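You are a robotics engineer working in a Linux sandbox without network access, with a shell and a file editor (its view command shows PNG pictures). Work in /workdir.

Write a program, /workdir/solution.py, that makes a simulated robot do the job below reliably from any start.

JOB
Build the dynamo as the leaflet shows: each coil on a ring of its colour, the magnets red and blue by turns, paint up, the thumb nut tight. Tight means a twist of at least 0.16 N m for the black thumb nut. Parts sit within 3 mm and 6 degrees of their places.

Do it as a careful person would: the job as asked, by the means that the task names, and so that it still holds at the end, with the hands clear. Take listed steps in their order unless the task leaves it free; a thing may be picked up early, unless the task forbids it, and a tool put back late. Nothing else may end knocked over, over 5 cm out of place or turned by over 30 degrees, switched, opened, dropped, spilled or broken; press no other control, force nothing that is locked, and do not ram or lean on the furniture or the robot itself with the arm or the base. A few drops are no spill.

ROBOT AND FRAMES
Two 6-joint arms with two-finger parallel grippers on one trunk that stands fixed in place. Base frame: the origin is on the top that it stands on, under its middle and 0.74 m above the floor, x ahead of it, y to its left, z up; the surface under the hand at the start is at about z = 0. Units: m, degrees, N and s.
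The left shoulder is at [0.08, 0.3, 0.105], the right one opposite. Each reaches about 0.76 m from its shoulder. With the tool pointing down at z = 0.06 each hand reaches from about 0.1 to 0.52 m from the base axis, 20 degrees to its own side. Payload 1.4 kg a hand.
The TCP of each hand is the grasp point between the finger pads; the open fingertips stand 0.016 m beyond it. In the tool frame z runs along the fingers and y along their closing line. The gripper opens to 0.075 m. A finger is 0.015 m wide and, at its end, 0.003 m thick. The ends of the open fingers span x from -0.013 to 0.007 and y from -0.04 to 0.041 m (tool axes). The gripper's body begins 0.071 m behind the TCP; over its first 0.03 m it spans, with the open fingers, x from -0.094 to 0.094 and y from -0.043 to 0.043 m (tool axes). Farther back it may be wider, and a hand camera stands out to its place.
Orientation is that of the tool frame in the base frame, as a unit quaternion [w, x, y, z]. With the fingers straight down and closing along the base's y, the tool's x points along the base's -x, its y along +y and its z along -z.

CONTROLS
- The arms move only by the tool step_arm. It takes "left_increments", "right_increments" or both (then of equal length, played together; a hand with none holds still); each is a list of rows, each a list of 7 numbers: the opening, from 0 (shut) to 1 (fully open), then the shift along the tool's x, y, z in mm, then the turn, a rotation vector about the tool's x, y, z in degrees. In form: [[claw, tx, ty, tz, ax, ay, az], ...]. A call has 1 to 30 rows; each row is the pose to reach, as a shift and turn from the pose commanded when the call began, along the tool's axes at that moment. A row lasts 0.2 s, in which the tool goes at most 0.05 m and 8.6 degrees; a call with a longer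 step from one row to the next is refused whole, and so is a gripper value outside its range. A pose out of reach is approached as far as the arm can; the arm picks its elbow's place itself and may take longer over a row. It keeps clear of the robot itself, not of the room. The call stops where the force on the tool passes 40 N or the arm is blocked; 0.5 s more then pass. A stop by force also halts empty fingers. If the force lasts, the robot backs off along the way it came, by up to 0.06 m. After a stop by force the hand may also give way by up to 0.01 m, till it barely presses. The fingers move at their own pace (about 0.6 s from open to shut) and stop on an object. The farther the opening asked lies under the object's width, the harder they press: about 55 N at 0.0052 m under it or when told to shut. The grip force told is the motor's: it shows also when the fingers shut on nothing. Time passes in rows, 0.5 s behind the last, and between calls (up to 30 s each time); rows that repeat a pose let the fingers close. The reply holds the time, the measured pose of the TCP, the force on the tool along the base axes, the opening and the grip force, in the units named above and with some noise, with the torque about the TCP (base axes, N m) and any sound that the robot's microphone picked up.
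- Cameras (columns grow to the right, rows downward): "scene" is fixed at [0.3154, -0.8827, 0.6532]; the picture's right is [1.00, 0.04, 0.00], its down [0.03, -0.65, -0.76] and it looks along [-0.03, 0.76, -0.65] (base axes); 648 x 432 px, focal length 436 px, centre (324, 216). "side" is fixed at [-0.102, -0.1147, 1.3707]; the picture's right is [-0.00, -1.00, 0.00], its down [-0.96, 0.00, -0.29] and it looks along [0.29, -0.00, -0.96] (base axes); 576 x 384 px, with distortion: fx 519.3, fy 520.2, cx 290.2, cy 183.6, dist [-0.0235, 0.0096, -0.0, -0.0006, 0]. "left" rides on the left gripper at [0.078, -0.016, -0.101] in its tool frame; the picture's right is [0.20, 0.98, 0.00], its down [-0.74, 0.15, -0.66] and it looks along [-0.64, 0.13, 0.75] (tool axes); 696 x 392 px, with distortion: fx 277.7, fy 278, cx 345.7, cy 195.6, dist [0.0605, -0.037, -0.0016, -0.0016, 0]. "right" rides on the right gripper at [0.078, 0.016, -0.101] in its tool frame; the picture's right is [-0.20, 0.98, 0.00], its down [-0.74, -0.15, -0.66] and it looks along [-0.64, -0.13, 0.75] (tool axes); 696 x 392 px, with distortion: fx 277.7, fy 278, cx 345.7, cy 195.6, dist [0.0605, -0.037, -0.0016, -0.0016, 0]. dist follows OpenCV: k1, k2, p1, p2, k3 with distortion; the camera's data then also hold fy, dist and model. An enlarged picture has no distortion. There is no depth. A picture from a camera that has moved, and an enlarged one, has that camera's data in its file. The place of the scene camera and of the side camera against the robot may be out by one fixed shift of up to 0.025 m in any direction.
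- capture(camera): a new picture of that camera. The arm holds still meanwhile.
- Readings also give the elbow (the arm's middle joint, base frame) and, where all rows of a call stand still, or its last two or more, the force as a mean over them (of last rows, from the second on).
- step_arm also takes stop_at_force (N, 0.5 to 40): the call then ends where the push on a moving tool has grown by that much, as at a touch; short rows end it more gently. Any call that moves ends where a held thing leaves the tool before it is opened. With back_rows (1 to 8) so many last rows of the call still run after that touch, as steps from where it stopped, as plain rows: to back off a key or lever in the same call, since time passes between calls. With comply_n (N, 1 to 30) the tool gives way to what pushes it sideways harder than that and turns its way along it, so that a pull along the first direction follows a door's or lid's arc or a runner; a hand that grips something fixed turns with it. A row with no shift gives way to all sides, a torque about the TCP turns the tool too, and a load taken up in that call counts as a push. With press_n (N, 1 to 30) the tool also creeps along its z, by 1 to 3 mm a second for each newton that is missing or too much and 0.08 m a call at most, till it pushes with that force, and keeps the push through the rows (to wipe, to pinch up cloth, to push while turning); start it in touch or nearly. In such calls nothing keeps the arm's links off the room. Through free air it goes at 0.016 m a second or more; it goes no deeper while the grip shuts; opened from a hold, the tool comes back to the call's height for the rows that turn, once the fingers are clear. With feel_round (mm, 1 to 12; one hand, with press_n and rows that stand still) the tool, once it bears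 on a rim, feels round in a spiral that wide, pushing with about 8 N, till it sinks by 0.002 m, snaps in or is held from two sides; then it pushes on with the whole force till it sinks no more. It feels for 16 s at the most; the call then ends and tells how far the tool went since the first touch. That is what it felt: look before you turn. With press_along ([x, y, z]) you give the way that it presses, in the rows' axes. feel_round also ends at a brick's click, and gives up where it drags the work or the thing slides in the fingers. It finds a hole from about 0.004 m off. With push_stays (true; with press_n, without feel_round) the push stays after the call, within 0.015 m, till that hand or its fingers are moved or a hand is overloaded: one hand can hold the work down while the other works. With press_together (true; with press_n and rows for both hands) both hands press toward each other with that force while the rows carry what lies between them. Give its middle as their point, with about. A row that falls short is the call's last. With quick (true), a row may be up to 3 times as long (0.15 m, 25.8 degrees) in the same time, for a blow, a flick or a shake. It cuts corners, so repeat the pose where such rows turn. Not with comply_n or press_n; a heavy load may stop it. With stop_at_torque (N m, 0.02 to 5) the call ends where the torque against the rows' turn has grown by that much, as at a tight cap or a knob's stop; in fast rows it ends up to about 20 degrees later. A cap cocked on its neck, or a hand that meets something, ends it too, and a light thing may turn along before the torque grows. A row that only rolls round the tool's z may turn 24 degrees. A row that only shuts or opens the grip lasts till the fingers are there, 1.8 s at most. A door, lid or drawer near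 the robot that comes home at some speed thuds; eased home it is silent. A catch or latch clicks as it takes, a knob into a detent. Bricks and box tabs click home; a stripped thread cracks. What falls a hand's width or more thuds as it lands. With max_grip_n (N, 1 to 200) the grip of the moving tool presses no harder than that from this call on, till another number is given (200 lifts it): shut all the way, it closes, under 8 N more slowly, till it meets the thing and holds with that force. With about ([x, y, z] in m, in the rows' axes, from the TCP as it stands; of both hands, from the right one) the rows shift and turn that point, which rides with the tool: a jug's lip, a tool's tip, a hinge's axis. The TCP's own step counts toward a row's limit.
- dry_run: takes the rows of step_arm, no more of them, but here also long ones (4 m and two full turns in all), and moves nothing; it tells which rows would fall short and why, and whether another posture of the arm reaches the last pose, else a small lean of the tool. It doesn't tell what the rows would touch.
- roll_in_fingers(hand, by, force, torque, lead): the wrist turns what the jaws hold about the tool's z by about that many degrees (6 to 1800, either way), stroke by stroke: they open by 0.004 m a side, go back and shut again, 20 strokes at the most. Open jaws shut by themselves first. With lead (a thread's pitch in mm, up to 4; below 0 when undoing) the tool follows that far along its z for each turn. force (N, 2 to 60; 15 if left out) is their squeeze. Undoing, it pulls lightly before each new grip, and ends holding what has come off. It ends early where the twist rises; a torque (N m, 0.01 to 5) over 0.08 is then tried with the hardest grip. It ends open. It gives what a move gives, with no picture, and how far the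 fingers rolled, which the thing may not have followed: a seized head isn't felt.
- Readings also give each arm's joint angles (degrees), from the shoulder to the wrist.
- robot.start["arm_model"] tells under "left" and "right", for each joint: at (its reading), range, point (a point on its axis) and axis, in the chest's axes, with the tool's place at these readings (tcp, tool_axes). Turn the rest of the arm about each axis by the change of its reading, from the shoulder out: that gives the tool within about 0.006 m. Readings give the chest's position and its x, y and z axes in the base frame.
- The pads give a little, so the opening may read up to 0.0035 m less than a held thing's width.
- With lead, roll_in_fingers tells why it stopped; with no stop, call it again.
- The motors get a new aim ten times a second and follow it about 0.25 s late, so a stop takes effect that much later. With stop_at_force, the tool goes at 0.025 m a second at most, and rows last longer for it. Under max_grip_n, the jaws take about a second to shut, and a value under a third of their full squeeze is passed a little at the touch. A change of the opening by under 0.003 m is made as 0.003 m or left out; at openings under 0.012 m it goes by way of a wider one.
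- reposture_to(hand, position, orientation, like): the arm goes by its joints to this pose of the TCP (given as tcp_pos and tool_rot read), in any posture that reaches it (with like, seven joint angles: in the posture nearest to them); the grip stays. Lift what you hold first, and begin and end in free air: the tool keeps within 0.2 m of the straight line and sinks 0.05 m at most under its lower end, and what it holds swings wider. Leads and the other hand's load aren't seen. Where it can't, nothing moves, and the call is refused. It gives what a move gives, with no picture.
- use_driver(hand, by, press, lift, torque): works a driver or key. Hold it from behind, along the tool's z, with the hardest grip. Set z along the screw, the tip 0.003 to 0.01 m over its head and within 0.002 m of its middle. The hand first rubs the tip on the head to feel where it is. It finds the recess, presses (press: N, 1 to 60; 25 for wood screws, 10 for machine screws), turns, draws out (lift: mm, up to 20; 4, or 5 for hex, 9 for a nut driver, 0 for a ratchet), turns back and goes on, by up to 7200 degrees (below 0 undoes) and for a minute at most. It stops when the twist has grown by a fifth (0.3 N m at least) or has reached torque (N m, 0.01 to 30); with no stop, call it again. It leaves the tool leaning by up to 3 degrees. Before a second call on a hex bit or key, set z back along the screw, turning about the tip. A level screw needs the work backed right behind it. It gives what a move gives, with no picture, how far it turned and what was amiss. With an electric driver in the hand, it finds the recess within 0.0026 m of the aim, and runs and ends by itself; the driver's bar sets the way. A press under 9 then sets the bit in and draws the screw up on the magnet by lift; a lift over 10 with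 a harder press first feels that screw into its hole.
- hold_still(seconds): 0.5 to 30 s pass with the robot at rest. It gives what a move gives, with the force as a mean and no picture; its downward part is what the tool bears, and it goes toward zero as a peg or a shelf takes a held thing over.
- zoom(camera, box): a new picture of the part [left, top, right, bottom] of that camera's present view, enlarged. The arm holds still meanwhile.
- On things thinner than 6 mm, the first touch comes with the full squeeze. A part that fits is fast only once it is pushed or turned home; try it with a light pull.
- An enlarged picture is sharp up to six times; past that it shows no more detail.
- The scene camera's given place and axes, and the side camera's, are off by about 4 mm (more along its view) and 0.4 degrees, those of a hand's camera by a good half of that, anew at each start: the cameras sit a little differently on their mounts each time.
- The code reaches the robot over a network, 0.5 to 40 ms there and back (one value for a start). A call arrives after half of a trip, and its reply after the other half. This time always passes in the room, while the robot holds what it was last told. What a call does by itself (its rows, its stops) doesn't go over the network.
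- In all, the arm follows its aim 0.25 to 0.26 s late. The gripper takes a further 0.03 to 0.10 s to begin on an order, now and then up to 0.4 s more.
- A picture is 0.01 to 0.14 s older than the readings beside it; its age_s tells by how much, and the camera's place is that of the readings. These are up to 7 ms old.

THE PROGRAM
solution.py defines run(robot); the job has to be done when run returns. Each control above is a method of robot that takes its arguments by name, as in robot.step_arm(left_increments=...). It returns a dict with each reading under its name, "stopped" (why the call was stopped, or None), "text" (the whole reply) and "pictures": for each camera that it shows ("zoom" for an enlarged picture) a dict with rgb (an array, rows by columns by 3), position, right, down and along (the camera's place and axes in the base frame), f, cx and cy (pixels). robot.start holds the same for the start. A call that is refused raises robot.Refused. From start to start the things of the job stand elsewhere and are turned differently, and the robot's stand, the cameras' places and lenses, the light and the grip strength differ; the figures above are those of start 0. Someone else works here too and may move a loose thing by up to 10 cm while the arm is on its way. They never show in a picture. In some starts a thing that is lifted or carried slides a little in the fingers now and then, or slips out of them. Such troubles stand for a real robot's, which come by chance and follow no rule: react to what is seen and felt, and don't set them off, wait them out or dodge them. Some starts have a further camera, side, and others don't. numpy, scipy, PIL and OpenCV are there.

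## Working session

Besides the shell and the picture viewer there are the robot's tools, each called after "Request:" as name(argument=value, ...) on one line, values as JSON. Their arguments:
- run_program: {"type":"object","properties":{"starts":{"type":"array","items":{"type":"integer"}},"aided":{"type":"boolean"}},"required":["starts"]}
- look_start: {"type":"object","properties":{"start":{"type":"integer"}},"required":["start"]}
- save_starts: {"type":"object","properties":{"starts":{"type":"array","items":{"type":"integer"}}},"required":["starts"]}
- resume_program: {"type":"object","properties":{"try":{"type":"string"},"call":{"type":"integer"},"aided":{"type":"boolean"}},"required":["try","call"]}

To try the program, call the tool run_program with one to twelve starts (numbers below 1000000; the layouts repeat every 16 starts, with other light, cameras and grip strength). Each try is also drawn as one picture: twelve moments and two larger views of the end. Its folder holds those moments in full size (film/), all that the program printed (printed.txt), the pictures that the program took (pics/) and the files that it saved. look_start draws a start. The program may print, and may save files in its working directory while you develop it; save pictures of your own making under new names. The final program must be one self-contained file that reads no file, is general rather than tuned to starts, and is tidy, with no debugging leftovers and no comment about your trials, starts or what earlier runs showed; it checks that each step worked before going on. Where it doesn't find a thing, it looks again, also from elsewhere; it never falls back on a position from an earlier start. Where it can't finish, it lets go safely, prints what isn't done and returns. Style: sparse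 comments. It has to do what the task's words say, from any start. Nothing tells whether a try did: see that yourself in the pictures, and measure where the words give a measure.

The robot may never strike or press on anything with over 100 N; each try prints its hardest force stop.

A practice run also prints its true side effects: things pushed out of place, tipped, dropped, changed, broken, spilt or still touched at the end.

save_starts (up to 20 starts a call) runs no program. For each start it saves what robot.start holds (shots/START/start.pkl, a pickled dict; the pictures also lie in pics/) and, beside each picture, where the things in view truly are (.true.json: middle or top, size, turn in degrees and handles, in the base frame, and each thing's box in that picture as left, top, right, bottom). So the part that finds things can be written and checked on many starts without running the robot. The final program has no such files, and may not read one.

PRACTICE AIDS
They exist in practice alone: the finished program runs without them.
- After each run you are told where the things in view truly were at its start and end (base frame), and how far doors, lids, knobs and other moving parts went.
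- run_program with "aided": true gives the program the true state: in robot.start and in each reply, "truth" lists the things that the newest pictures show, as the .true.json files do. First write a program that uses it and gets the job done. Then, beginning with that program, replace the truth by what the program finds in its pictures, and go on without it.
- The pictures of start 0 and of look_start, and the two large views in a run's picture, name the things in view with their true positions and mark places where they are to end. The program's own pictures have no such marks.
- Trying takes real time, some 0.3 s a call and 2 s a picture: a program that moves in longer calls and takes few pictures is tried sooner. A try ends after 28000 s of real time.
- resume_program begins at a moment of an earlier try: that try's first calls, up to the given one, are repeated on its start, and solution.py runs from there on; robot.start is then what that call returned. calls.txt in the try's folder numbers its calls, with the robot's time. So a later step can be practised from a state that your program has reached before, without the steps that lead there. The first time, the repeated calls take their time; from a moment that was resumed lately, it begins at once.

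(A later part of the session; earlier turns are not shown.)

```bash
cd /workdir && cat p4_bench.py
```

```text
STOCK = {'yellow': 2, 'green': 2, 'white': 2, 'sleeve': 1, 'bearing': 2, 'rotor': 1, 'red': 2, 'blue': 2, 'nut': 1}
COILS, MAGNETS = ('yellow', 'green', 'white'), ('red', 'blue')
REVERSIBLE = COILS + ('sleeve', 'bearing')
HUES = {'yellow': (0.03, 1.25), 'green': (-1.4, 0.3), 'white': (-0.22, -0.37), 'red': (1.2, -0.27),
        'blue': (-1.0, -1.07), 'orange': (0.6, 0.48)}
SEED_TONES = {'sleeve': 'brass', 'bearing': 'dark', 'nut': 'dark', 'rotor': 'orange'}
MAP_X, MAP_Y = np.arange(340.0, 800, 8), np.arange(-720.0, 720, 8)
LEAFLET_WIDTH, LEAFLET_DEPTH, LEAFLET_SLOPE = 420.0, 190.0, 1.4
ROBOT_ZONE = 205.0


class Part:
    """A thing on the table, or one that rides `on` a hand or on another part."""

    def __init__(self, kind, pose, doubt=0.0):
        self.kind, self.shape, self.doubt = kind, SHAPES[kind], doubt
        self.local, self.on = pose, None

    @property
    def pose(self):
        return self.local if self.on is None else self.on.pose @ self.local

    @property
    def place(self):
        return self.pose[:3, 3]

    @property
    def middle(self):
        return apply(self.pose, UP * (17 if self.kind == 'rotor' else self.shape.height / 2))

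    def put(self, pose, on=None):
        self.local, self.on = pose if on is None else inverse(on.pose) @ pose, on

    def solids(self, seen_from=np.eye(4)):
        """The part as upright cylinders, in the frame `seen_from`."""
        pose = inverse(seen_from) @ self.pose
        result = []
        for x, y, radius, foot, top in [(0, 0, self.shape.radius, 0, self.shape.height), *self.shape.solids]:
            x, y, z = apply(pose, (x, y, 0))
            result.append(Solid(x, y, radius, z + foot, z + top))
        return result

    def outline(self, margin=0.0):
        angles = np.arange(0, 360, 15)
        rings = [polar(self.shape.radius + margin, angles, z) for z in (0, self.shape.height)]
        return apply(self.pose, np.vstack(rings))


def level(pose, z=None):
    """The same place and heading, but upright."""
    place = pose[:3, 3] if z is None else (*pose[:2, 3], z)
    return frame(place, about_z(bearing_of(pose[:3, 0])))


def gaps(points, posts):
    """The level distance from each point to each upright cylinder."""
    return np.hypot(points[:, :1] - posts[:, 0], points[:, 1:2] - posts[:, 1]) - posts[:, 2]


def patches(view, tone, z, smallest, largest):
    """The middles of the patches of a tone whose radius on the level z lies between the limits."""
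    mask = (view.mask(tone) & (view.blind == 0)).astype(np.uint8)
    middles = []
    for contour in cv2.findContours(mask, cv2.RETR_LIST, cv2.CHAIN_APPROX_NONE)[0]:
        if len(contour) > 12 and cv2.contourArea(contour, True) < 0:
            hull = view.on_level(cv2.convexHull(contour)[:, 0], z)
            (x, y), radius = cv2.minEnclosingCircle(hull[:, :2].astype(np.float32))
            if smallest < radius < largest and apart((x, y), view.eye) < 2.0 * (view.eye[2] - z):
                middles.append(np.array([x, y, z]))
    return middles


def spot_stator(view):
    """Finds the stator from pairs of opposite rings, even with a camera that is degrees out."""
    shape = SHAPES['stator']
    rings = [ring for colour in COILS for ring in patches(view, colour, PLATE_TOP, 13, 30)]
    guesses = []
    for a, b in combinations(rings, 2):
        scale = apart(a, b) / 108
        if 0.8 < scale < 1.25:
            middle = view.eye + ((a + b) / 2 - view.eye) / scale - PLATE_TOP * UP
            guesses.append(best_shift(view, shape.probes[:2], frame(middle, about_z(bearing_of(a - b))), 3, 1.5))
    guesses = sorted(guesses, key=lambda guess: -guess[1])[:3]
    fits = [fit(view, shape, pose, (6, 4, 2.5, 1.5, 0.6, 0.5), (10, 5)) for pose, score in guesses if score > 0.2]
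    fits = [found for found in fits if found.quality > 0.75 and found.count > 80]
    return max(fits, key=lambda found: found.quality) if fits else None


def spot_parts(view, kind):
    """All parts of a kind that the view shows standing on the table."""
    shape = SHAPES[kind]
    top = shape.height
    found = []
    for middle in patches(view, SEED_TONES.get(kind, kind), top, 0.55 * shape.radius, 1.3 * shape.radius + 12):
        pose, score = best_shift(view, shape.probes, frame(middle - top * UP), 13.5, 1.5)
        if score < 0.3:
            continue
        fitted = find(view, kind, pose, 4, (4, 2) if kind == 'rotor' else (3, 0.5))
        place = view.on_level(view.project(fitted.pose[:3, 3] + top * UP), top) - top * UP
        scale = view.scale_at(place)
        if fitted.quality > (0.55 if scale < 2 else 0.72) and fitted.count > 12:
            part = Part(kind, frame(place, level(fitted.pose)[:3, :3]), 1 / (scale * score * fitted.quality))
            if part.doubt < 1.7 and view.lookup(view.project(part.outline()))[2].mean() > 0.7 and on_wood(view, part):
                found.append(part)
    return found


def looks_like(view, kind, pose):
    """Whether a coil or a magnet at this pose shows its colour on top, however dim the light is there."""
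    if kind not in COILS + MAGNETS:
        return True
    top = polar(11, np.arange(0, 360, 15), SHAPES[kind].height)
    rows, cols, shown = view.lookup(view.project(apply(pose, top)))
    a, b, _ = np.median(view.tones[rows, cols][shown], 0) - view.wood if shown.any() else (0, 0, 0)
    return min(HUES, key=lambda name: apart(HUES[name], (a, b))) == kind


def on_wood(view, part, share=0.5):
    """Whether bare table shows round the part, as it does not round a printed one."""
    ring = polar(part.shape.radius + 9, np.arange(0, 360, 10)) + part.place
    rows, cols, shown = view.lookup(view.project(ring[~hidden(ring, view.eye, part.solids(), 2)]))
    return shown.sum() > 5 and view.mask('wood')[rows, cols][shown].mean() > share


class Calibration:
    """A Kalman filter over the joint offsets of both arms and the stator's x, y and heading."""

    def __init__(self, arms):
        self.arms = arms
        self.stator = None
        self.spread = np.diag(np.append(np.radians([1.5, 1.5, 1.5, 3, 3, 3] * 2), [500, 500, 2]) ** 2)

    def stator_pose(self):
        return frame((*self.stator[:2], 0), about_z(np.degrees(self.stator[2])))

    def release_stator(self, mm, degrees):
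        self.spread[12:, 12:] += np.diag([mm, mm, np.radians(degrees)]) ** 2

    def update(self, arm, view, pose, noise):
        """Takes in a sighting of the stator's foot, or of what says as much; gives its new pose.

        `noise` is for x, y, z, the two tilts and the heading; infinite where the sighting tells nothing.
        """
        own = slice(6 * self.arms.index(arm), 6 * self.arms.index(arm) + 6)
        self.spread[own, own] += np.eye(6) * np.radians(0.06) ** 2
        if self.stator is None:
            self.stator = np.array([*pose[:2, 3], np.radians(wrap(bearing_of(pose[:3, 0]), 60))])
        used = np.isfinite(noise)
        before = state = np.concatenate([each.offsets for each in self.arms] + [self.stator])
        for _ in range(3):
            points, axes, _ = arm.posture(view.pose @ inverse(arm.mount))
            tilt = turn_of(between(UP, pose[:3, 2]))
            heading = wrap(bearing_of(pose[:3, 0]) - np.degrees(self.stator[2]), 60)
            miss = np.array([*(pose[:2, 3] - self.stator[:2]), pose[2, 3], *tilt[:2], np.radians(heading)])[used]
            slope = np.zeros((6, 15))
            slope[:, own] = np.hstack([np.cross(axes, pose[:3, 3] - points), axes]).T
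            slope[[0, 1, 5], [12, 13, 14]] = -1
            slope = slope[used]
            gain = self.spread @ slope.T @ np.linalg.inv(slope @ self.spread @ slope.T + np.diag(np.array(noise)[used]) ** 2)
            state = before - gain @ (miss - slope @ (state - before))
            self.arms[0].offsets, self.arms[1].offsets, self.stator = state[:6], state[6:12], state[12:]
            pose = arm.aim(view) @ pose
        self.spread -= gain @ slope @ self.spread
        return pose


class Bench:
    """What is known to stand on the table, and how much room it leaves."""

    def __init__(self, arms):
        self.arms = arms
        self.columns = [np.zeros(3)] + [arm.base for arm in arms]
        self.parts = []
        self.stator = None
        self.last_seen = {}
        self.suspect = None
        self.front = np.full(len(MAP_Y), 2000.0)

    def other(self, arm):
        return self.arms[1 - self.arms.index(arm)]

    def loose(self, *kinds):
        return [part for part in self.parts if part.on is None and part.kind in (kinds or STOCK)]

    def add(self, kind, pose, on):
        self.parts.append(Part(kind, pose))
        self.parts[-1].put(pose, on)
        return self.parts[-1]

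    def lose(self, part):
        self.last_seen[part.kind] = part.middle
        self.parts.remove(part)

    def missing(self):
        return [kind for kind, count in STOCK.items() if sum(part.kind == kind for part in self.parts) < count]

    def take_in(self, views):
        """Adds the loose parts that the views show, and moves those that are seen elsewhere."""
        seen = [part for view in views for kind in STOCK for part in spot_parts(view, kind)
                if self.in_work_area(part.place, part.shape.radius)]
        if self.suspect is not None:
            # It seemed upright from afar but not from close by, so it may be leaning on something.
            seen = [part for part in seen if part.kind != self.suspect.kind or apart(part.place, self.suspect.place) > 12]
        kept = []
        for part in sorted(seen, key=lambda part: part.doubt):
            if all(apart(part.place, other.place) > part.shape.radius + other.shape.radius for other in kept):
                kept.append(part)
        for kind, count in STOCK.items():
            fresh = [part for part in kept if part.kind == kind]
            stale = self.loose(kind)
            for old in list(stale):
                same = [part for part in fresh if apart(part.place, old.place) < old.shape.radius + 15]
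                if same:
                    old.put(same[0].pose)
                    fresh.remove(same[0])
                    stale.remove(old)
            for old in stale:
                if any(self.bare(view, old.place) for view in views):
                    self.lose(old)
            self.parts += fresh[:count - sum(part.kind == kind for part in self.parts)]

    def strangers(self, view, kind):
        """Places on the table where the view shows the kind's tone, but no part is known."""
        shape = SHAPES[kind]
        places = []
        for place in patches(view, SEED_TONES.get(kind, kind), shape.height, 0.4 * shape.radius, 1.3 * shape.radius + 15):
            known = [(part.place, part.shape.radius + 12) for part in self.parts] + [(each, 30) for each in places]
            if (self.in_work_area(place) and all(apart(place, other) > size for other, size in known)
                    and on_wood(view, Part(kind, frame(place * (1, 1, 0))), 0.3)):
                places.append(place)
        return sorted(places, key=lambda place: apart(place, view.eye))[:4]

    def spot_fallen(self, views, kind, near):
        """A part of this kind that lies near the place, on the table or on other things."""
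        for view in views:
            for part in self.parts:
                if part.kind != 'rotor':
                    view.cover(part.outline(4))
        bodies = np.array([part.solids()[0] for part in self.parts + [self.stator]])
        pose, score = locate_fallen(views, kind, near * (1, 1, 0), bodies)
        part = Part(kind, pose)
        if score > SKINS[kind].least and (self.in_work_area(part.middle) or apart(part.middle, self.stator.place) < 95):
            return part
        return None

    def in_work_area(self, place, radius=8.0):
        taken = [(self.stator.place, 82 + radius), ((0, 0), 55)] + [(arm.base, 70) for arm in self.arms]
        return (place[0] > -30 and -680 < place[1] < 640 and all(apart(place, other) > size for other, size in taken)
                and min(self.behind_front(place + (0, y, 0), 0) for y in (-25, 0, 25)) < 10)

    @staticmethod
    def bare(view, place):
        rows, cols, shown = view.lookup(view.project(polar(9, np.arange(0, 360, 30), 5) + place))
        return shown.all() and view.mask('wood')[rows, cols].all() and view.mask('-brass')[rows, cols].all()

    def map_leaflet(self, views):
        """Finds for each y how far ahead the table is free: up to a leaflet, or to the wall behind it."""
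        cells = np.stack([*np.meshgrid(MAP_X, MAP_Y), np.zeros((len(MAP_Y), len(MAP_X)))], -1)
        free, paper = np.zeros((2, *cells.shape[:2]), np.uint8)
        for view in views:
            rows, cols, shown = view.lookup(view.project(cells))
            shown &= np.linalg.norm(cells - view.eye, axis=-1) < 2.2 * view.eye[2]
            free |= cv2.morphologyEx((shown & view.mask('wood')[rows, cols]).astype(np.uint8), cv2.MORPH_OPEN,
                                     np.ones((3, 3)))
            paper |= shown & view.mask('paper')[rows, cols]
        paper[np.linalg.norm(cells - self.stator.place, axis=-1) < 90] = 0
        paper = cv2.morphologyEx(paper & (1 - free), cv2.MORPH_CLOSE, np.ones((3, 3)))
        sheets = cv2.morphologyEx(paper, cv2.MORPH_OPEN, np.ones((11, 2)))
        self.front = np.where(sheets.any(1), MAP_X[sheets.argmax(1)] - 4, 2000.0)
        # Print and shadows hide some of the leaflet, so its whole width is laid where it fits best.
        fits = cv2.boxFilter(paper - 2.0 * free, -1, (12, round(LEAFLET_WIDTH / 8)), anchor=(0, -1),
                             borderType=cv2.BORDER_CONSTANT)
        best = fits.max(0)
        peaks = np.flatnonzero((best > max(0.5 * best.max(), 0.2)) & (best >= np.append(best[1:], 0) - 0.01))
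        if len(peaks):
            edge, middles = MAP_X[peaks[0]] - 4, MAP_Y[fits[:, peaks[0]] > best[peaks[0]] - 0.03]
            beside = abs(MAP_Y - np.clip(MAP_Y, middles[0], middles[-1])) > LEAFLET_WIDTH / 2
            self.front = np.minimum(self.front, edge + LEAFLET_DEPTH * beside)

    def behind_front(self, points, margin):
        front = minimum_filter1d(self.front, 1 + 2 * round(margin / 8))
        return points[..., 0] + margin - np.interp(points[..., 1], MAP_Y, front)

    def things(self, without=()):
        """What stands on the table as upright cylinders: x, y, radius, foot, top."""
        standing = [part for part in self.parts + [self.stator]
                    if part is not None and part not in without and not isinstance(part.on, Arm)]
        return np.array([solid for part in standing for solid in part.solids()], float).reshape(-1, 5)

    def parked_arm(self, arm):
        """The other arm in its parking pose, as upright cylinders."""
        other = self.other(arm)
        wrist = apply(other.home, (-43, 0, -100))
        posts = [(*(other.base + (wrist - other.base) * share)[:2], 55, 0, 500) for share in (0, 0.3, 0.6)]
        return np.array(posts + [(*apply(other.home, (x, 0, -80))[:2], 65, 0, 500) for x in (-50, 0, 50)], float)

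    def posts(self, arm, without=()):
        return np.vstack([self.parked_arm(arm), self.things(without)])

    def headroom(self, points, margin, posts, floor=0.0):
        """How far the points could sink before they come within `margin` of something below."""
        tops = ((gaps(points, posts) < margin) * posts[:, 4]).max(1, initial=0)
        slope = np.clip(self.behind_front(points, 2 * margin + 8) * LEAFLET_SLOPE, floor, 290)
        return (points[:, 2] - np.maximum(tops, slope)).min()

    def beyond_robot(self, place):
        """The place, moved ahead till a hand there is well clear of the mast and the arms' bases."""
        x, y, z = place
        for column in self.columns:
            x = max(x, column[0] + np.sqrt(max(ROBOT_ZONE ** 2 - (y - column[1]) ** 2, 0)))
        return np.array([x, y, z])

    def sidestep(self, place):
        """A small shift away from the mast or an arm's base, for a hand that is close to one."""
        column = min(self.columns, key=lambda column: apart(column, place))
        return polar(10.0 * (apart(column, place) < 160), bearing_of(place - column))

    def free_spots(self, part, arms):
        """Places on the table with room for the part, the handiest for these arms first."""
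        spots = grid(480, 15) + (480, 0, 0)
        room = gaps(spots, self.posts(arms[0], [part])).min(1)
        room = np.minimum(room, -self.behind_front(spots, 40)) - part.shape.radius
        strain = sum(np.maximum(abs(np.linalg.norm((spots - arm.base)[:, :2], axis=1) - 320) - 80, 0) for arm in arms)
        costs = strain + 6 * np.maximum(45 - room, 0) + 0.1 * np.linalg.norm(spots - part.place, axis=1)
        costs += np.maximum(190 - spots[:, 0], 0)
        costs[(room < 15) | (spots[:, 0] < 110 + part.shape.radius)] = np.inf
        return spots[np.argsort(costs)[:min(40, np.isfinite(costs).sum())]]

    def solids_round(self, part, pose):
        others = [other for other in self.parts + [self.stator] if other is not part
                  and not isinstance(other.on, Arm) and apart(other.place, pose[:3, 3]) < 200]
        return [solid for other in others for solid in other.solids(pose)]
```

```bash
cd /workdir && cat p5_move.py p6_look.py
```

```text
# How high above a part's foot the fingertips take it, how wide it is there, how the hand may lean
# when it mounts the part, and the opening with which the fingertips can press on the part's top.
Hold = namedtuple('Hold', 'bite width leans straddle')
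HOLDS = {'sleeve': Hold(9, 18, (0, 8, 16), 13), 'bearing': Hold(2.8, 30, (0, 8), 19),
         'rotor': Hold(11, 42, (0, 8, 16), 33), 'nut': Hold(4.5, 32, (0,), 19),
         **dict.fromkeys(COILS, Hold(4, 36, (0, 8, 16), 24)), **dict.fromkeys(MAGNETS, Hold(8.5, 25, (0, 8), 13))}
LEANS, ROLLS, SIDEWAYS = range(-32, 39, 7), range(-110, 111, 10), (-90, -80, 80, 90)


def pinching(arm, point, roll, lean):
    axes = pointing_down(bearing_of(point - arm.base) + roll, lean)
    return frame(point - 11 * axes[:, 2], axes)


def tip_depth(lean):
    return 5 * np.cos(np.radians(lean)) + 7 * abs(np.sin(np.radians(lean)))


def landing_cost(part, tilt):
    """Let go at this tilt, a part falls upright, on its side or upside down: ever more work is left."""
    tilt = abs(wrap(tilt, 180 if part.kind in REVERSIBLE else 360))
    beyond = min(tilt, 180 - tilt) - np.degrees(np.arctan2(part.shape.radius, part.shape.height / 2))
    rest = 90 if beyond > 0 else 180 * round(tilt / 180)
    return rest / 6 + abs(tilt - rest) / 6 + max(18 - abs(beyond), 0) / 2


def carrying(part, tool, goal):
    """The pose of the tool, turned as little as can be from `tool`, that brings the held part to the goal."""
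    axes = between(tool[:3, :3] @ part.local[:3, 2], goal[:3, 2]) @ tool[:3, :3]
    return frame(goal[:3, 3] - axes @ part.local[:3, 3], axes)


class Mover:
    """Plans grasps and takes the hands about, one at a time, while the other arm is parked."""

    def __init__(self, robot, bench):
        self.robot, self.bench, self.arms = robot, bench, bench.arms
        self.caution = 0.0
        self.dead_ends = []

    def travel(self, arm, goal):
        self.park(self.bench.other(arm))
        arm.parked = False
        self.move(arm, goal)

    def park(self, arm):
        if not arm.parked:
            self.move(arm, arm.home)
            arm.parked = True

    def way_out(self, arm, stance):
        place = self.bench.beyond_robot(arm.pose_at(stance)[:3, 3])
        return np.array([bearing_of(place - arm.base), apart(place, arm.base), *stance[2:]])

    def routes(self, arm, first, last):
        """Chains of stances from the first to the last: the straight one, then detours."""
        def leg(a, b, timing=1.0, bulge=0.0):
            span = abs(b - a)
            shares = np.linspace(0, 1, int(max(span[0] / 2, span[1] / 14, span[3] / 5)) + 2)
            stances = a + (b - a) * shares[:, None]
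            stances[:, 3] = a[3] + (b - a)[3] * (shares ** timing if timing > 0 else 1 - (1 - shares) ** -timing)
            stances[:, 1] += bulge * np.sin(np.pi * shares)
            return stances

        if (abs(last - first)[[0, 1, 3]] < (6, 35, 25)).all():
            yield leg(first, last)
            return
        out, back = self.way_out(arm, first), self.way_out(arm, last)
        for timing, bulge in ((1, 0), (3, 0), (-3, 0), (1, -70), (1, 70)):
            middle = [self.way_out(arm, stance) for stance in leg(out, back, timing, bulge)]
            yield np.vstack([leg(first, out), middle, leg(back, last)])

    def route(self, arm, goal):
        """A chain of poses to the goal, no higher than the things on the way need."""
        first, last = arm.stance(arm.tool), arm.stance(goal)
        points = np.vstack([hand_points(round(width)) for width in (arm.width, max(arm.opening, arm.width))])
        if arm.load is not None:
            rings = [arm.load.outline(-inset) for inset in range(0, int(arm.load.shape.radius), 14)]
            points = np.vstack([points, apply(inverse(arm.tool), np.vstack(rings))])
        things, parked = self.bench.things(), self.bench.parked_arm(arm)
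        floor = 19.0 if apart(goal[:3, 3], arm.tool[:3, 3]) > 40 else 0.0
        options = []
        for stances in self.routes(arm, first, last):
            clouds = [apply(arm.pose_at(stance), points) for stance in stances]
            rooms = np.array([self.bench.headroom(cloud, 10, things, floor) for cloud in clouds])
            heights = stances[:, 2] + np.maximum(11 + min(self.caution, 24) - rooms, 0)
            overlap = max(10 - min(gaps(cloud, parked).min() for cloud in clouds), 0)
            options.append((heights.max() + 10 * overlap + 15 * len(options), stances, heights))
            if not overlap and heights.max() < max(first[2], last[2], 125) + 1:
                break
        _, stances, heights = min(options, key=lambda option: option[0])
        way = np.append(0, np.cumsum(np.linalg.norm(np.diff(stances[:, [0, 1, 3]] * (6, 1, 1), axis=0), axis=1)))
        stances[:, 2] = (np.minimum(heights, 190) - 0.7 * abs(way[:, None] - way)).max(1)
        return [arm.within_reach(arm.pose_at(stance)) for stance in stances] + [goal]

    def move(self, arm, goal):
        goal = arm.within_reach(goal)
        arm.follow(self.route(arm, goal))
        arm.check_hold()
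        if arm.stopped:
            self.caution += 8
        if arm.stopped or np.linalg.norm(arm.tool[:3, 3] - goal[:3, 3]) > 20:
            raise self.dead_end(arm, goal, f'the {arm.name} arm did not get through')

    def dead_end(self, arm, pose, reason):
        """Notes a pose that failed, so that the next plan prefers another."""
        self.dead_ends.append((arm, pose))
        return Trouble(reason)

    def grasp_cost(self, arm, pose, part, rise, posts):
        """How tight it is for the joints and among the other things; infinite if it cannot be done."""
        spare = min(arm.spare(pose), arm.spare(raised(pose, rise)))
        if spare > 2.5:
            points = apply(raised(pose, 5), hand_points(HOLDS[part.kind].width + 12))
            failures = sum(each is arm and apart(goal[:3, 3], pose[:3, 3]) < 25
                           and np.linalg.norm(turn_of(inverse(goal) @ pose)) < 0.5 for each, goal in self.dead_ends)
            for margin, cost in ((14, 0), (9, 1.5), (5, 4), (2, 10)):
                if self.bench.headroom(points, margin, posts) > 0:
                    return cost + max(7 - spare, 0) / 2 + 6 * failures
        return np.inf

    def best_grasp(self, arm, foot, part, lean, rise=20.0, near_roll=0.0, rolls=ROLLS):
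        """The best way round for the hand to hold the part upright at `foot`, as cost and pose."""
        posts = self.bench.posts(arm, [part])
        options = []
        for roll in rolls:
            pose = pinching(arm, foot + UP * (HOLDS[part.kind].bite + tip_depth(lean)), roll, lean)
            options.append((self.grasp_cost(arm, pose, part, rise, posts) + (abs(roll) + abs(roll - near_roll)) / 120, pose))
        least, best = np.inf, None
        for cost, pose in sorted(options, key=lambda option: option[0]):
            if cost < least:
                cost += self.crowding(arm, pose)
            if cost < least:
                least, best = cost, pose
        return least, best

    def turnovers(self, part):
        """Ways to take a fallen part and tip it by leaning the hand: cost, arm, grasp and last lean."""
        axis, middle = part.pose[:3, 2], part.middle
        options = []
        for arm in self.arms:
            posts = self.bench.posts(arm, [part])
            heading = bearing_of(middle - arm.base)
            rolls = [wrap(bearing_of(axis) + side - heading) for side in (0, 180, -12, 168, 12, 192)]
            for roll in ROLLS if abs(axis[2]) > 0.95 else rolls:
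                pitch = np.degrees(np.arctan2(axis @ polar(1, heading + roll), axis[2]))
                skew = abs(axis @ polar(1, heading + roll + 90))
                for lean in LEANS:
                    grasp = pinching(arm, np.append(middle[:2], max(middle[2], tip_depth(lean) + 1.5)), roll, lean)
                    cost = self.grasp_cost(arm, grasp, part, 30, posts) + 15 * skew
                    options += [(cost + landing_cost(part, pitch + lean - last) + (abs(lean) + abs(last)) / 15,
                                 arm, grasp, last) for last in LEANS if cost < np.inf]
        return sorted(options, key=lambda option: option[0])

    def crowding(self, arm, pose):
        """The cost of coming near the robot's own body, from a dry run to the pose and ever wider round it."""
        if self.bench.beyond_robot(pose[:3, 3])[0] <= pose[0, 3]:
            return 0.0
        way = self.route(arm, arm.within_reach(raised(pose, 35)))
        trials = [(np.inf, each) for each in [arm.tool, *way[::-1 - len(way) // 11][::-1], pose]]
        for play, cost in ((5, 15), (11, 4), (19, 1.5)):
            trials += [(cost, frame(shift) @ pose) for shift in polar(play, np.arange(0, 360, 72))]
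        costs, poses = zip(*trials)
        other = self.bench.other(arm)
        reply = self.robot.dry_run(**{arm.name + '_increments': arm.rows(poses),
                                      other.name + '_increments': other.rows([other.home] * len(poses))})
        return max((costs[int(row) - 1] for row in re.findall(r'fall short: row (\d+)', reply['text'])), default=0.0)
STATOR_NOISE = (0.5, 0.5, 0.5, 0.003, 0.003, 0.003)
ROTOR_NOISE = (1.0, 1.0, 0.7, 0.025, 0.025, np.inf)
HEIGHT_NOISE = (np.inf, np.inf, 0.8, np.inf, np.inf, np.inf)

# Rounds of looks over the table: how far out the hand is, a shift of its headings, and its roll.
SWEEPS = ((290, -14, -90), (290, 0, 90), (360, -22, -90), (360, -8, 90), (240, 8, 90))


class Looker(Mover):
    """Finds things with the hand cameras, and calibrates the arms on what it sees."""

    def __init__(self, robot):
        self.right, self.left = arms = [Arm(robot, 'right'), Arm(robot, 'left')]
        super().__init__(robot, Bench(arms))
        self.calibration = Calibration(arms)
        self.ring_votes = np.zeros((len(PEGS), len(COILS)))

    @property
    def stator(self):
        return self.bench.stator

    @property
    def builder(self):
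        return min(self.arms, key=lambda arm: apart(arm.base, self.stator.place))

    def lookouts(self, arm, radius, shift, roll):
        """Poses from which the arm's camera covers its half of the table. None goes near the left wall."""
        for heading in np.array((-35, -8, 19, 46) if arm is self.right else (-58, -31, -4, 23)) + shift:
            pose = arm.pose_at((heading, radius, 150, roll, 0, 0))
            if pose[1, 3] < (160 if self.stator is None else max(self.stator.place[1] + 340, 160)):
                yield frame(self.bench.beyond_robot(pose[:3, 3]), pose[:3, :3])

    def survey(self):
        views = []
        for arm in self.arms:
            for sweep in SWEEPS[1:] + SWEEPS[:1]:
                for pose in self.lookouts(arm, *sweep):
                    arm.opening = 14.0 if arm.tips_found else FULL_WIDTH
                    self.travel(arm, pose)
                    arm.find_fingertips()
                    view = arm.look()
                    views.append((arm, view))
                    found = spot_stator(view)
                    if found:
                        self.note_stator(arm, view, found.pose)
                if self.stator is not None:
                    break
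            else:
                raise GiveUp('the stator was not found')
            arm.wood = np.median([view.wood for each, view in views if each is arm], 0)
            for roll in (45, -45):
                self.look_over(arm, self.stator.place, roll)
                view = arm.look(self.stator.outline(25))
                found = spot_stator(view)
                if found:
                    self.note_stator(arm, view, found.pose)
                    self.read_rings(view)
            views.append((arm, arm.look()))
        for arm, view in views:
            arm.aim(view)
        views = [view for _, view in views]
        self.bench.map_leaflet(views)
        self.bench.take_in(views)

    def look_over(self, arm, place, roll=0.0):
        """Takes the hand high, to where its camera has a clear view of the place."""
        heading = bearing_of(place - arm.base)
        spot = place - polar(15, heading + roll)
        spot = arm.base + polar(np.clip(apart(spot, arm.base), 230, 350), bearing_of(spot - arm.base))
        spot = self.bench.beyond_robot(spot)
        if apart(spot, place) > 60:
            roll = roll / 3
        arm.opening = FULL_WIDTH if arm.load is None else 0.0
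        self.travel(arm, arm.upright(np.array([*spot[:2], 135]), roll))

    def nearer_arm(self, place):
        return min(self.arms, key=lambda arm: apart(arm.base, place) + 60 * arm.parked)

    def glance(self, arm, kind):
        """Looks round, and closer at what may be a part of this kind; gives the view and those places."""
        view = arm.look()
        places = self.bench.strangers(view, kind)
        rim = polar(SHAPES[kind].radius + 25, np.arange(0, 360, 45))
        self.bench.take_in([view] + [arm.look(rim + place) for place in places])
        return view, places

    def clues(self, kind):
        """Places where a missing part may be: where it was last, then wherever its colour shows."""
        if kind in self.bench.last_seen:
            yield self.bench.last_seen[kind]
        places = []
        for sweep in SWEEPS:
            done = len(places)
            for arm in sorted(self.arms, key=lambda arm: arm.parked):
                for pose in self.lookouts(arm, *sweep):
                    arm.opening = 14.0
                    self.travel(arm, pose)
                    for place in self.glance(arm, kind)[1]:
                        if all(apart(place, other) > 45 for other in places):
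                            places.append(place)
                    if kind not in self.bench.missing():
                        return
            yield from places[done:]
        yield self.stator.place

    def examine(self, kind, near):
        """Looks at a place from three sides, till the part is seen standing; else gives one that has fallen."""
        for _ in range(2):
            arm, views = self.nearer_arm(near), []
            for roll in (0, 60, -60):
                self.look_over(arm, near, roll)
                views.append(self.glance(arm, kind)[0])
                if kind not in self.bench.missing():
                    return None
            fallen = self.bench.spot_fallen(views, kind, near)
            if fallen is None or apart(fallen.middle, near) < 30:
                break
            near = fallen.middle
        return fallen

    def note_stator(self, arm, view, pose):
        pose = self.calibration.update(arm, view, pose, STATOR_NOISE)
        if self.stator is None:
            self.bench.stator = Part('stator', np.eye(4))
        self.stator.put(self.calibration.stator_pose())
        slip = wrap(bearing_of(self.stator.pose[:3, 0]) - bearing_of(pose[:3, 0]))
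        return pose @ frame(axes=about_z(60 * round(slip / 60)))

    def read_rings(self, view):
        self.ring_votes += [[likeness(view, [[Probe(colour, 18.4, PLATE_TOP, ALL, x, y)]], self.stator.pose,
                                      np.zeros((1, 3)))[0] for colour in COILS] for x, y, _ in PEGS]

    def fit_wheel(self, arm, wheel, span, covering):
        held = arm.load
        view = arm.look(np.vstack([wheel.outline(span)] + ([] if held is None else [held.outline()])))
        if held is not None:
            arm.mask_hand(view, 0.0)
            found = fit(view, held.shape, held.pose, (1, 0.6, 0.5), (1, 1))
            if found.quality < 0.7 or np.linalg.norm((found.pose - held.pose)[:2, 3]) > 0.7:
                self.look_in_hand(arm)
            arm.mask_hand(view)
            view.cover(held.outline(1))
        solids = self.bench.solids_round(wheel, wheel.pose)
        solids += [solid for part in covering for solid in part.solids(wheel.pose)]
        found = fit(view, wheel.shape, wheel.pose, (4, 2.5, 1.5, 0.6, 0.5), (3, 1.5), solids)
        for search, within in ((locate_wheel, span), (locate, 7)):
            if found.quality < 0.88:
                found = better(found, search(view, wheel.shape, wheel.pose, within, (3, 1.5), solids))
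        # The rotor has play on the shaft and tips toward its heavier side.
        for axis in polar(np.radians(2.5), np.arange(0, 360, 60)):
            if found.quality < 0.8 and wheel is not self.stator:
                tipped = frame(wheel.place, turn(axis) @ level(wheel.pose)[:3, :3])
                found = better(found, locate(view, wheel.shape, tipped, 4, (3, 1.5), solids))
        return view, found

    def sight(self, arm, wheel, covering=()):
        """Where the stator or the mounted rotor is, as this hand sees it now. Checks the held part too."""
        for span in (7, 110):
            view, found = self.fit_wheel(arm, wheel, span, covering)
            if found.quality > 0.7 and found.count > 50:
                break
        else:
            raise Trouble(f'the {wheel.kind} is not where it was')
        if np.linalg.norm((found.pose - wheel.pose)[:2, 3]) > 8:
            self.calibration.release_stator(50, 20)
        if wheel is self.stator:
            return self.note_stator(arm, view, found.pose)
        drop = frame(-wheel.local[2, 3] * UP)
        pose = self.calibration.update(arm, view, found.pose @ drop, ROTOR_NOISE) @ inverse(drop)
        self.stator.put(self.calibration.stator_pose())
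        wheel.put(frame(wheel.place, pose[:3, :3]), wheel.on)
        return pose

    def seat_pose(self, arm, kind, seat, filled=False):
        """The seat as this hand sees it. The rotor hides its own seat, so that one is reckoned."""
        pose = seat.on.pose @ frame(seat.place)
        if kind == 'rotor':
            return pose
        return self.sight(arm, seat.on, [Part(kind, pose)] * filled) @ frame(seat.place)

    def close_look(self, arm, part):
        """Finds exactly where a loose part stands."""
        view = arm.look(part.outline(14))
        found = find(view, part.kind, part.pose, 16, (4, 1.0), self.bench.solids_round(part, part.pose))
        if found.quality < 0.72 or not looks_like(view, part.kind, found.pose):
            self.bench.lose(part)
            self.bench.suspect = part
            raise Trouble(f'the {part.kind} is not where it was')
        part.put(level(self.calibration.update(arm, view, found.pose, HEIGHT_NOISE)))

    def look_in_hand(self, arm):
        part = arm.load
        view = arm.look(part.outline(8))
        if part.kind != 'rotor':
            arm.mask_hand(view, 0.0)
        found = Fit(part.pose)
        for tilt in (0, 12, -12, 24, -24):
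            guess = arm.tool @ frame(axes=turn([0, np.radians(tilt), 0])) @ part.local
            found = better(found, find(view, part.kind, guess, 8, (2, 3)))
            if found.quality > 0.8:
                break
        if found.quality < 0.65:
            raise Trouble(f'the {part.kind} has shifted in the fingers')
        part.put(found.pose, arm)

    def see_in_seat(self, arm, kind, seat):
        """The pose of a part of this kind relative to the seat, or None if there is none near it."""
        target = self.seat_pose(arm, kind, seat, True)
        sample = Part(kind, target)
        view = arm.look(sample.outline(8))
        if kind in MAGNETS + ('nut',):
            height = height_over(view, *(('dark', 15.5) if kind == 'nut' else (kind, 12.5)), target)
            return None if height is None else frame(UP * height)
        solids = self.bench.solids_round(sample, target)
        found = Fit(target)
        for height in (0, 6):
            found = better(found, find(view, kind, raised(target, height), 4, (4, 5), solids))
            if found.quality > 0.85:
                break
        if found.quality > 0.65 and looks_like(view, kind, found.pose):
            return inverse(target) @ found.pose
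        return None
```

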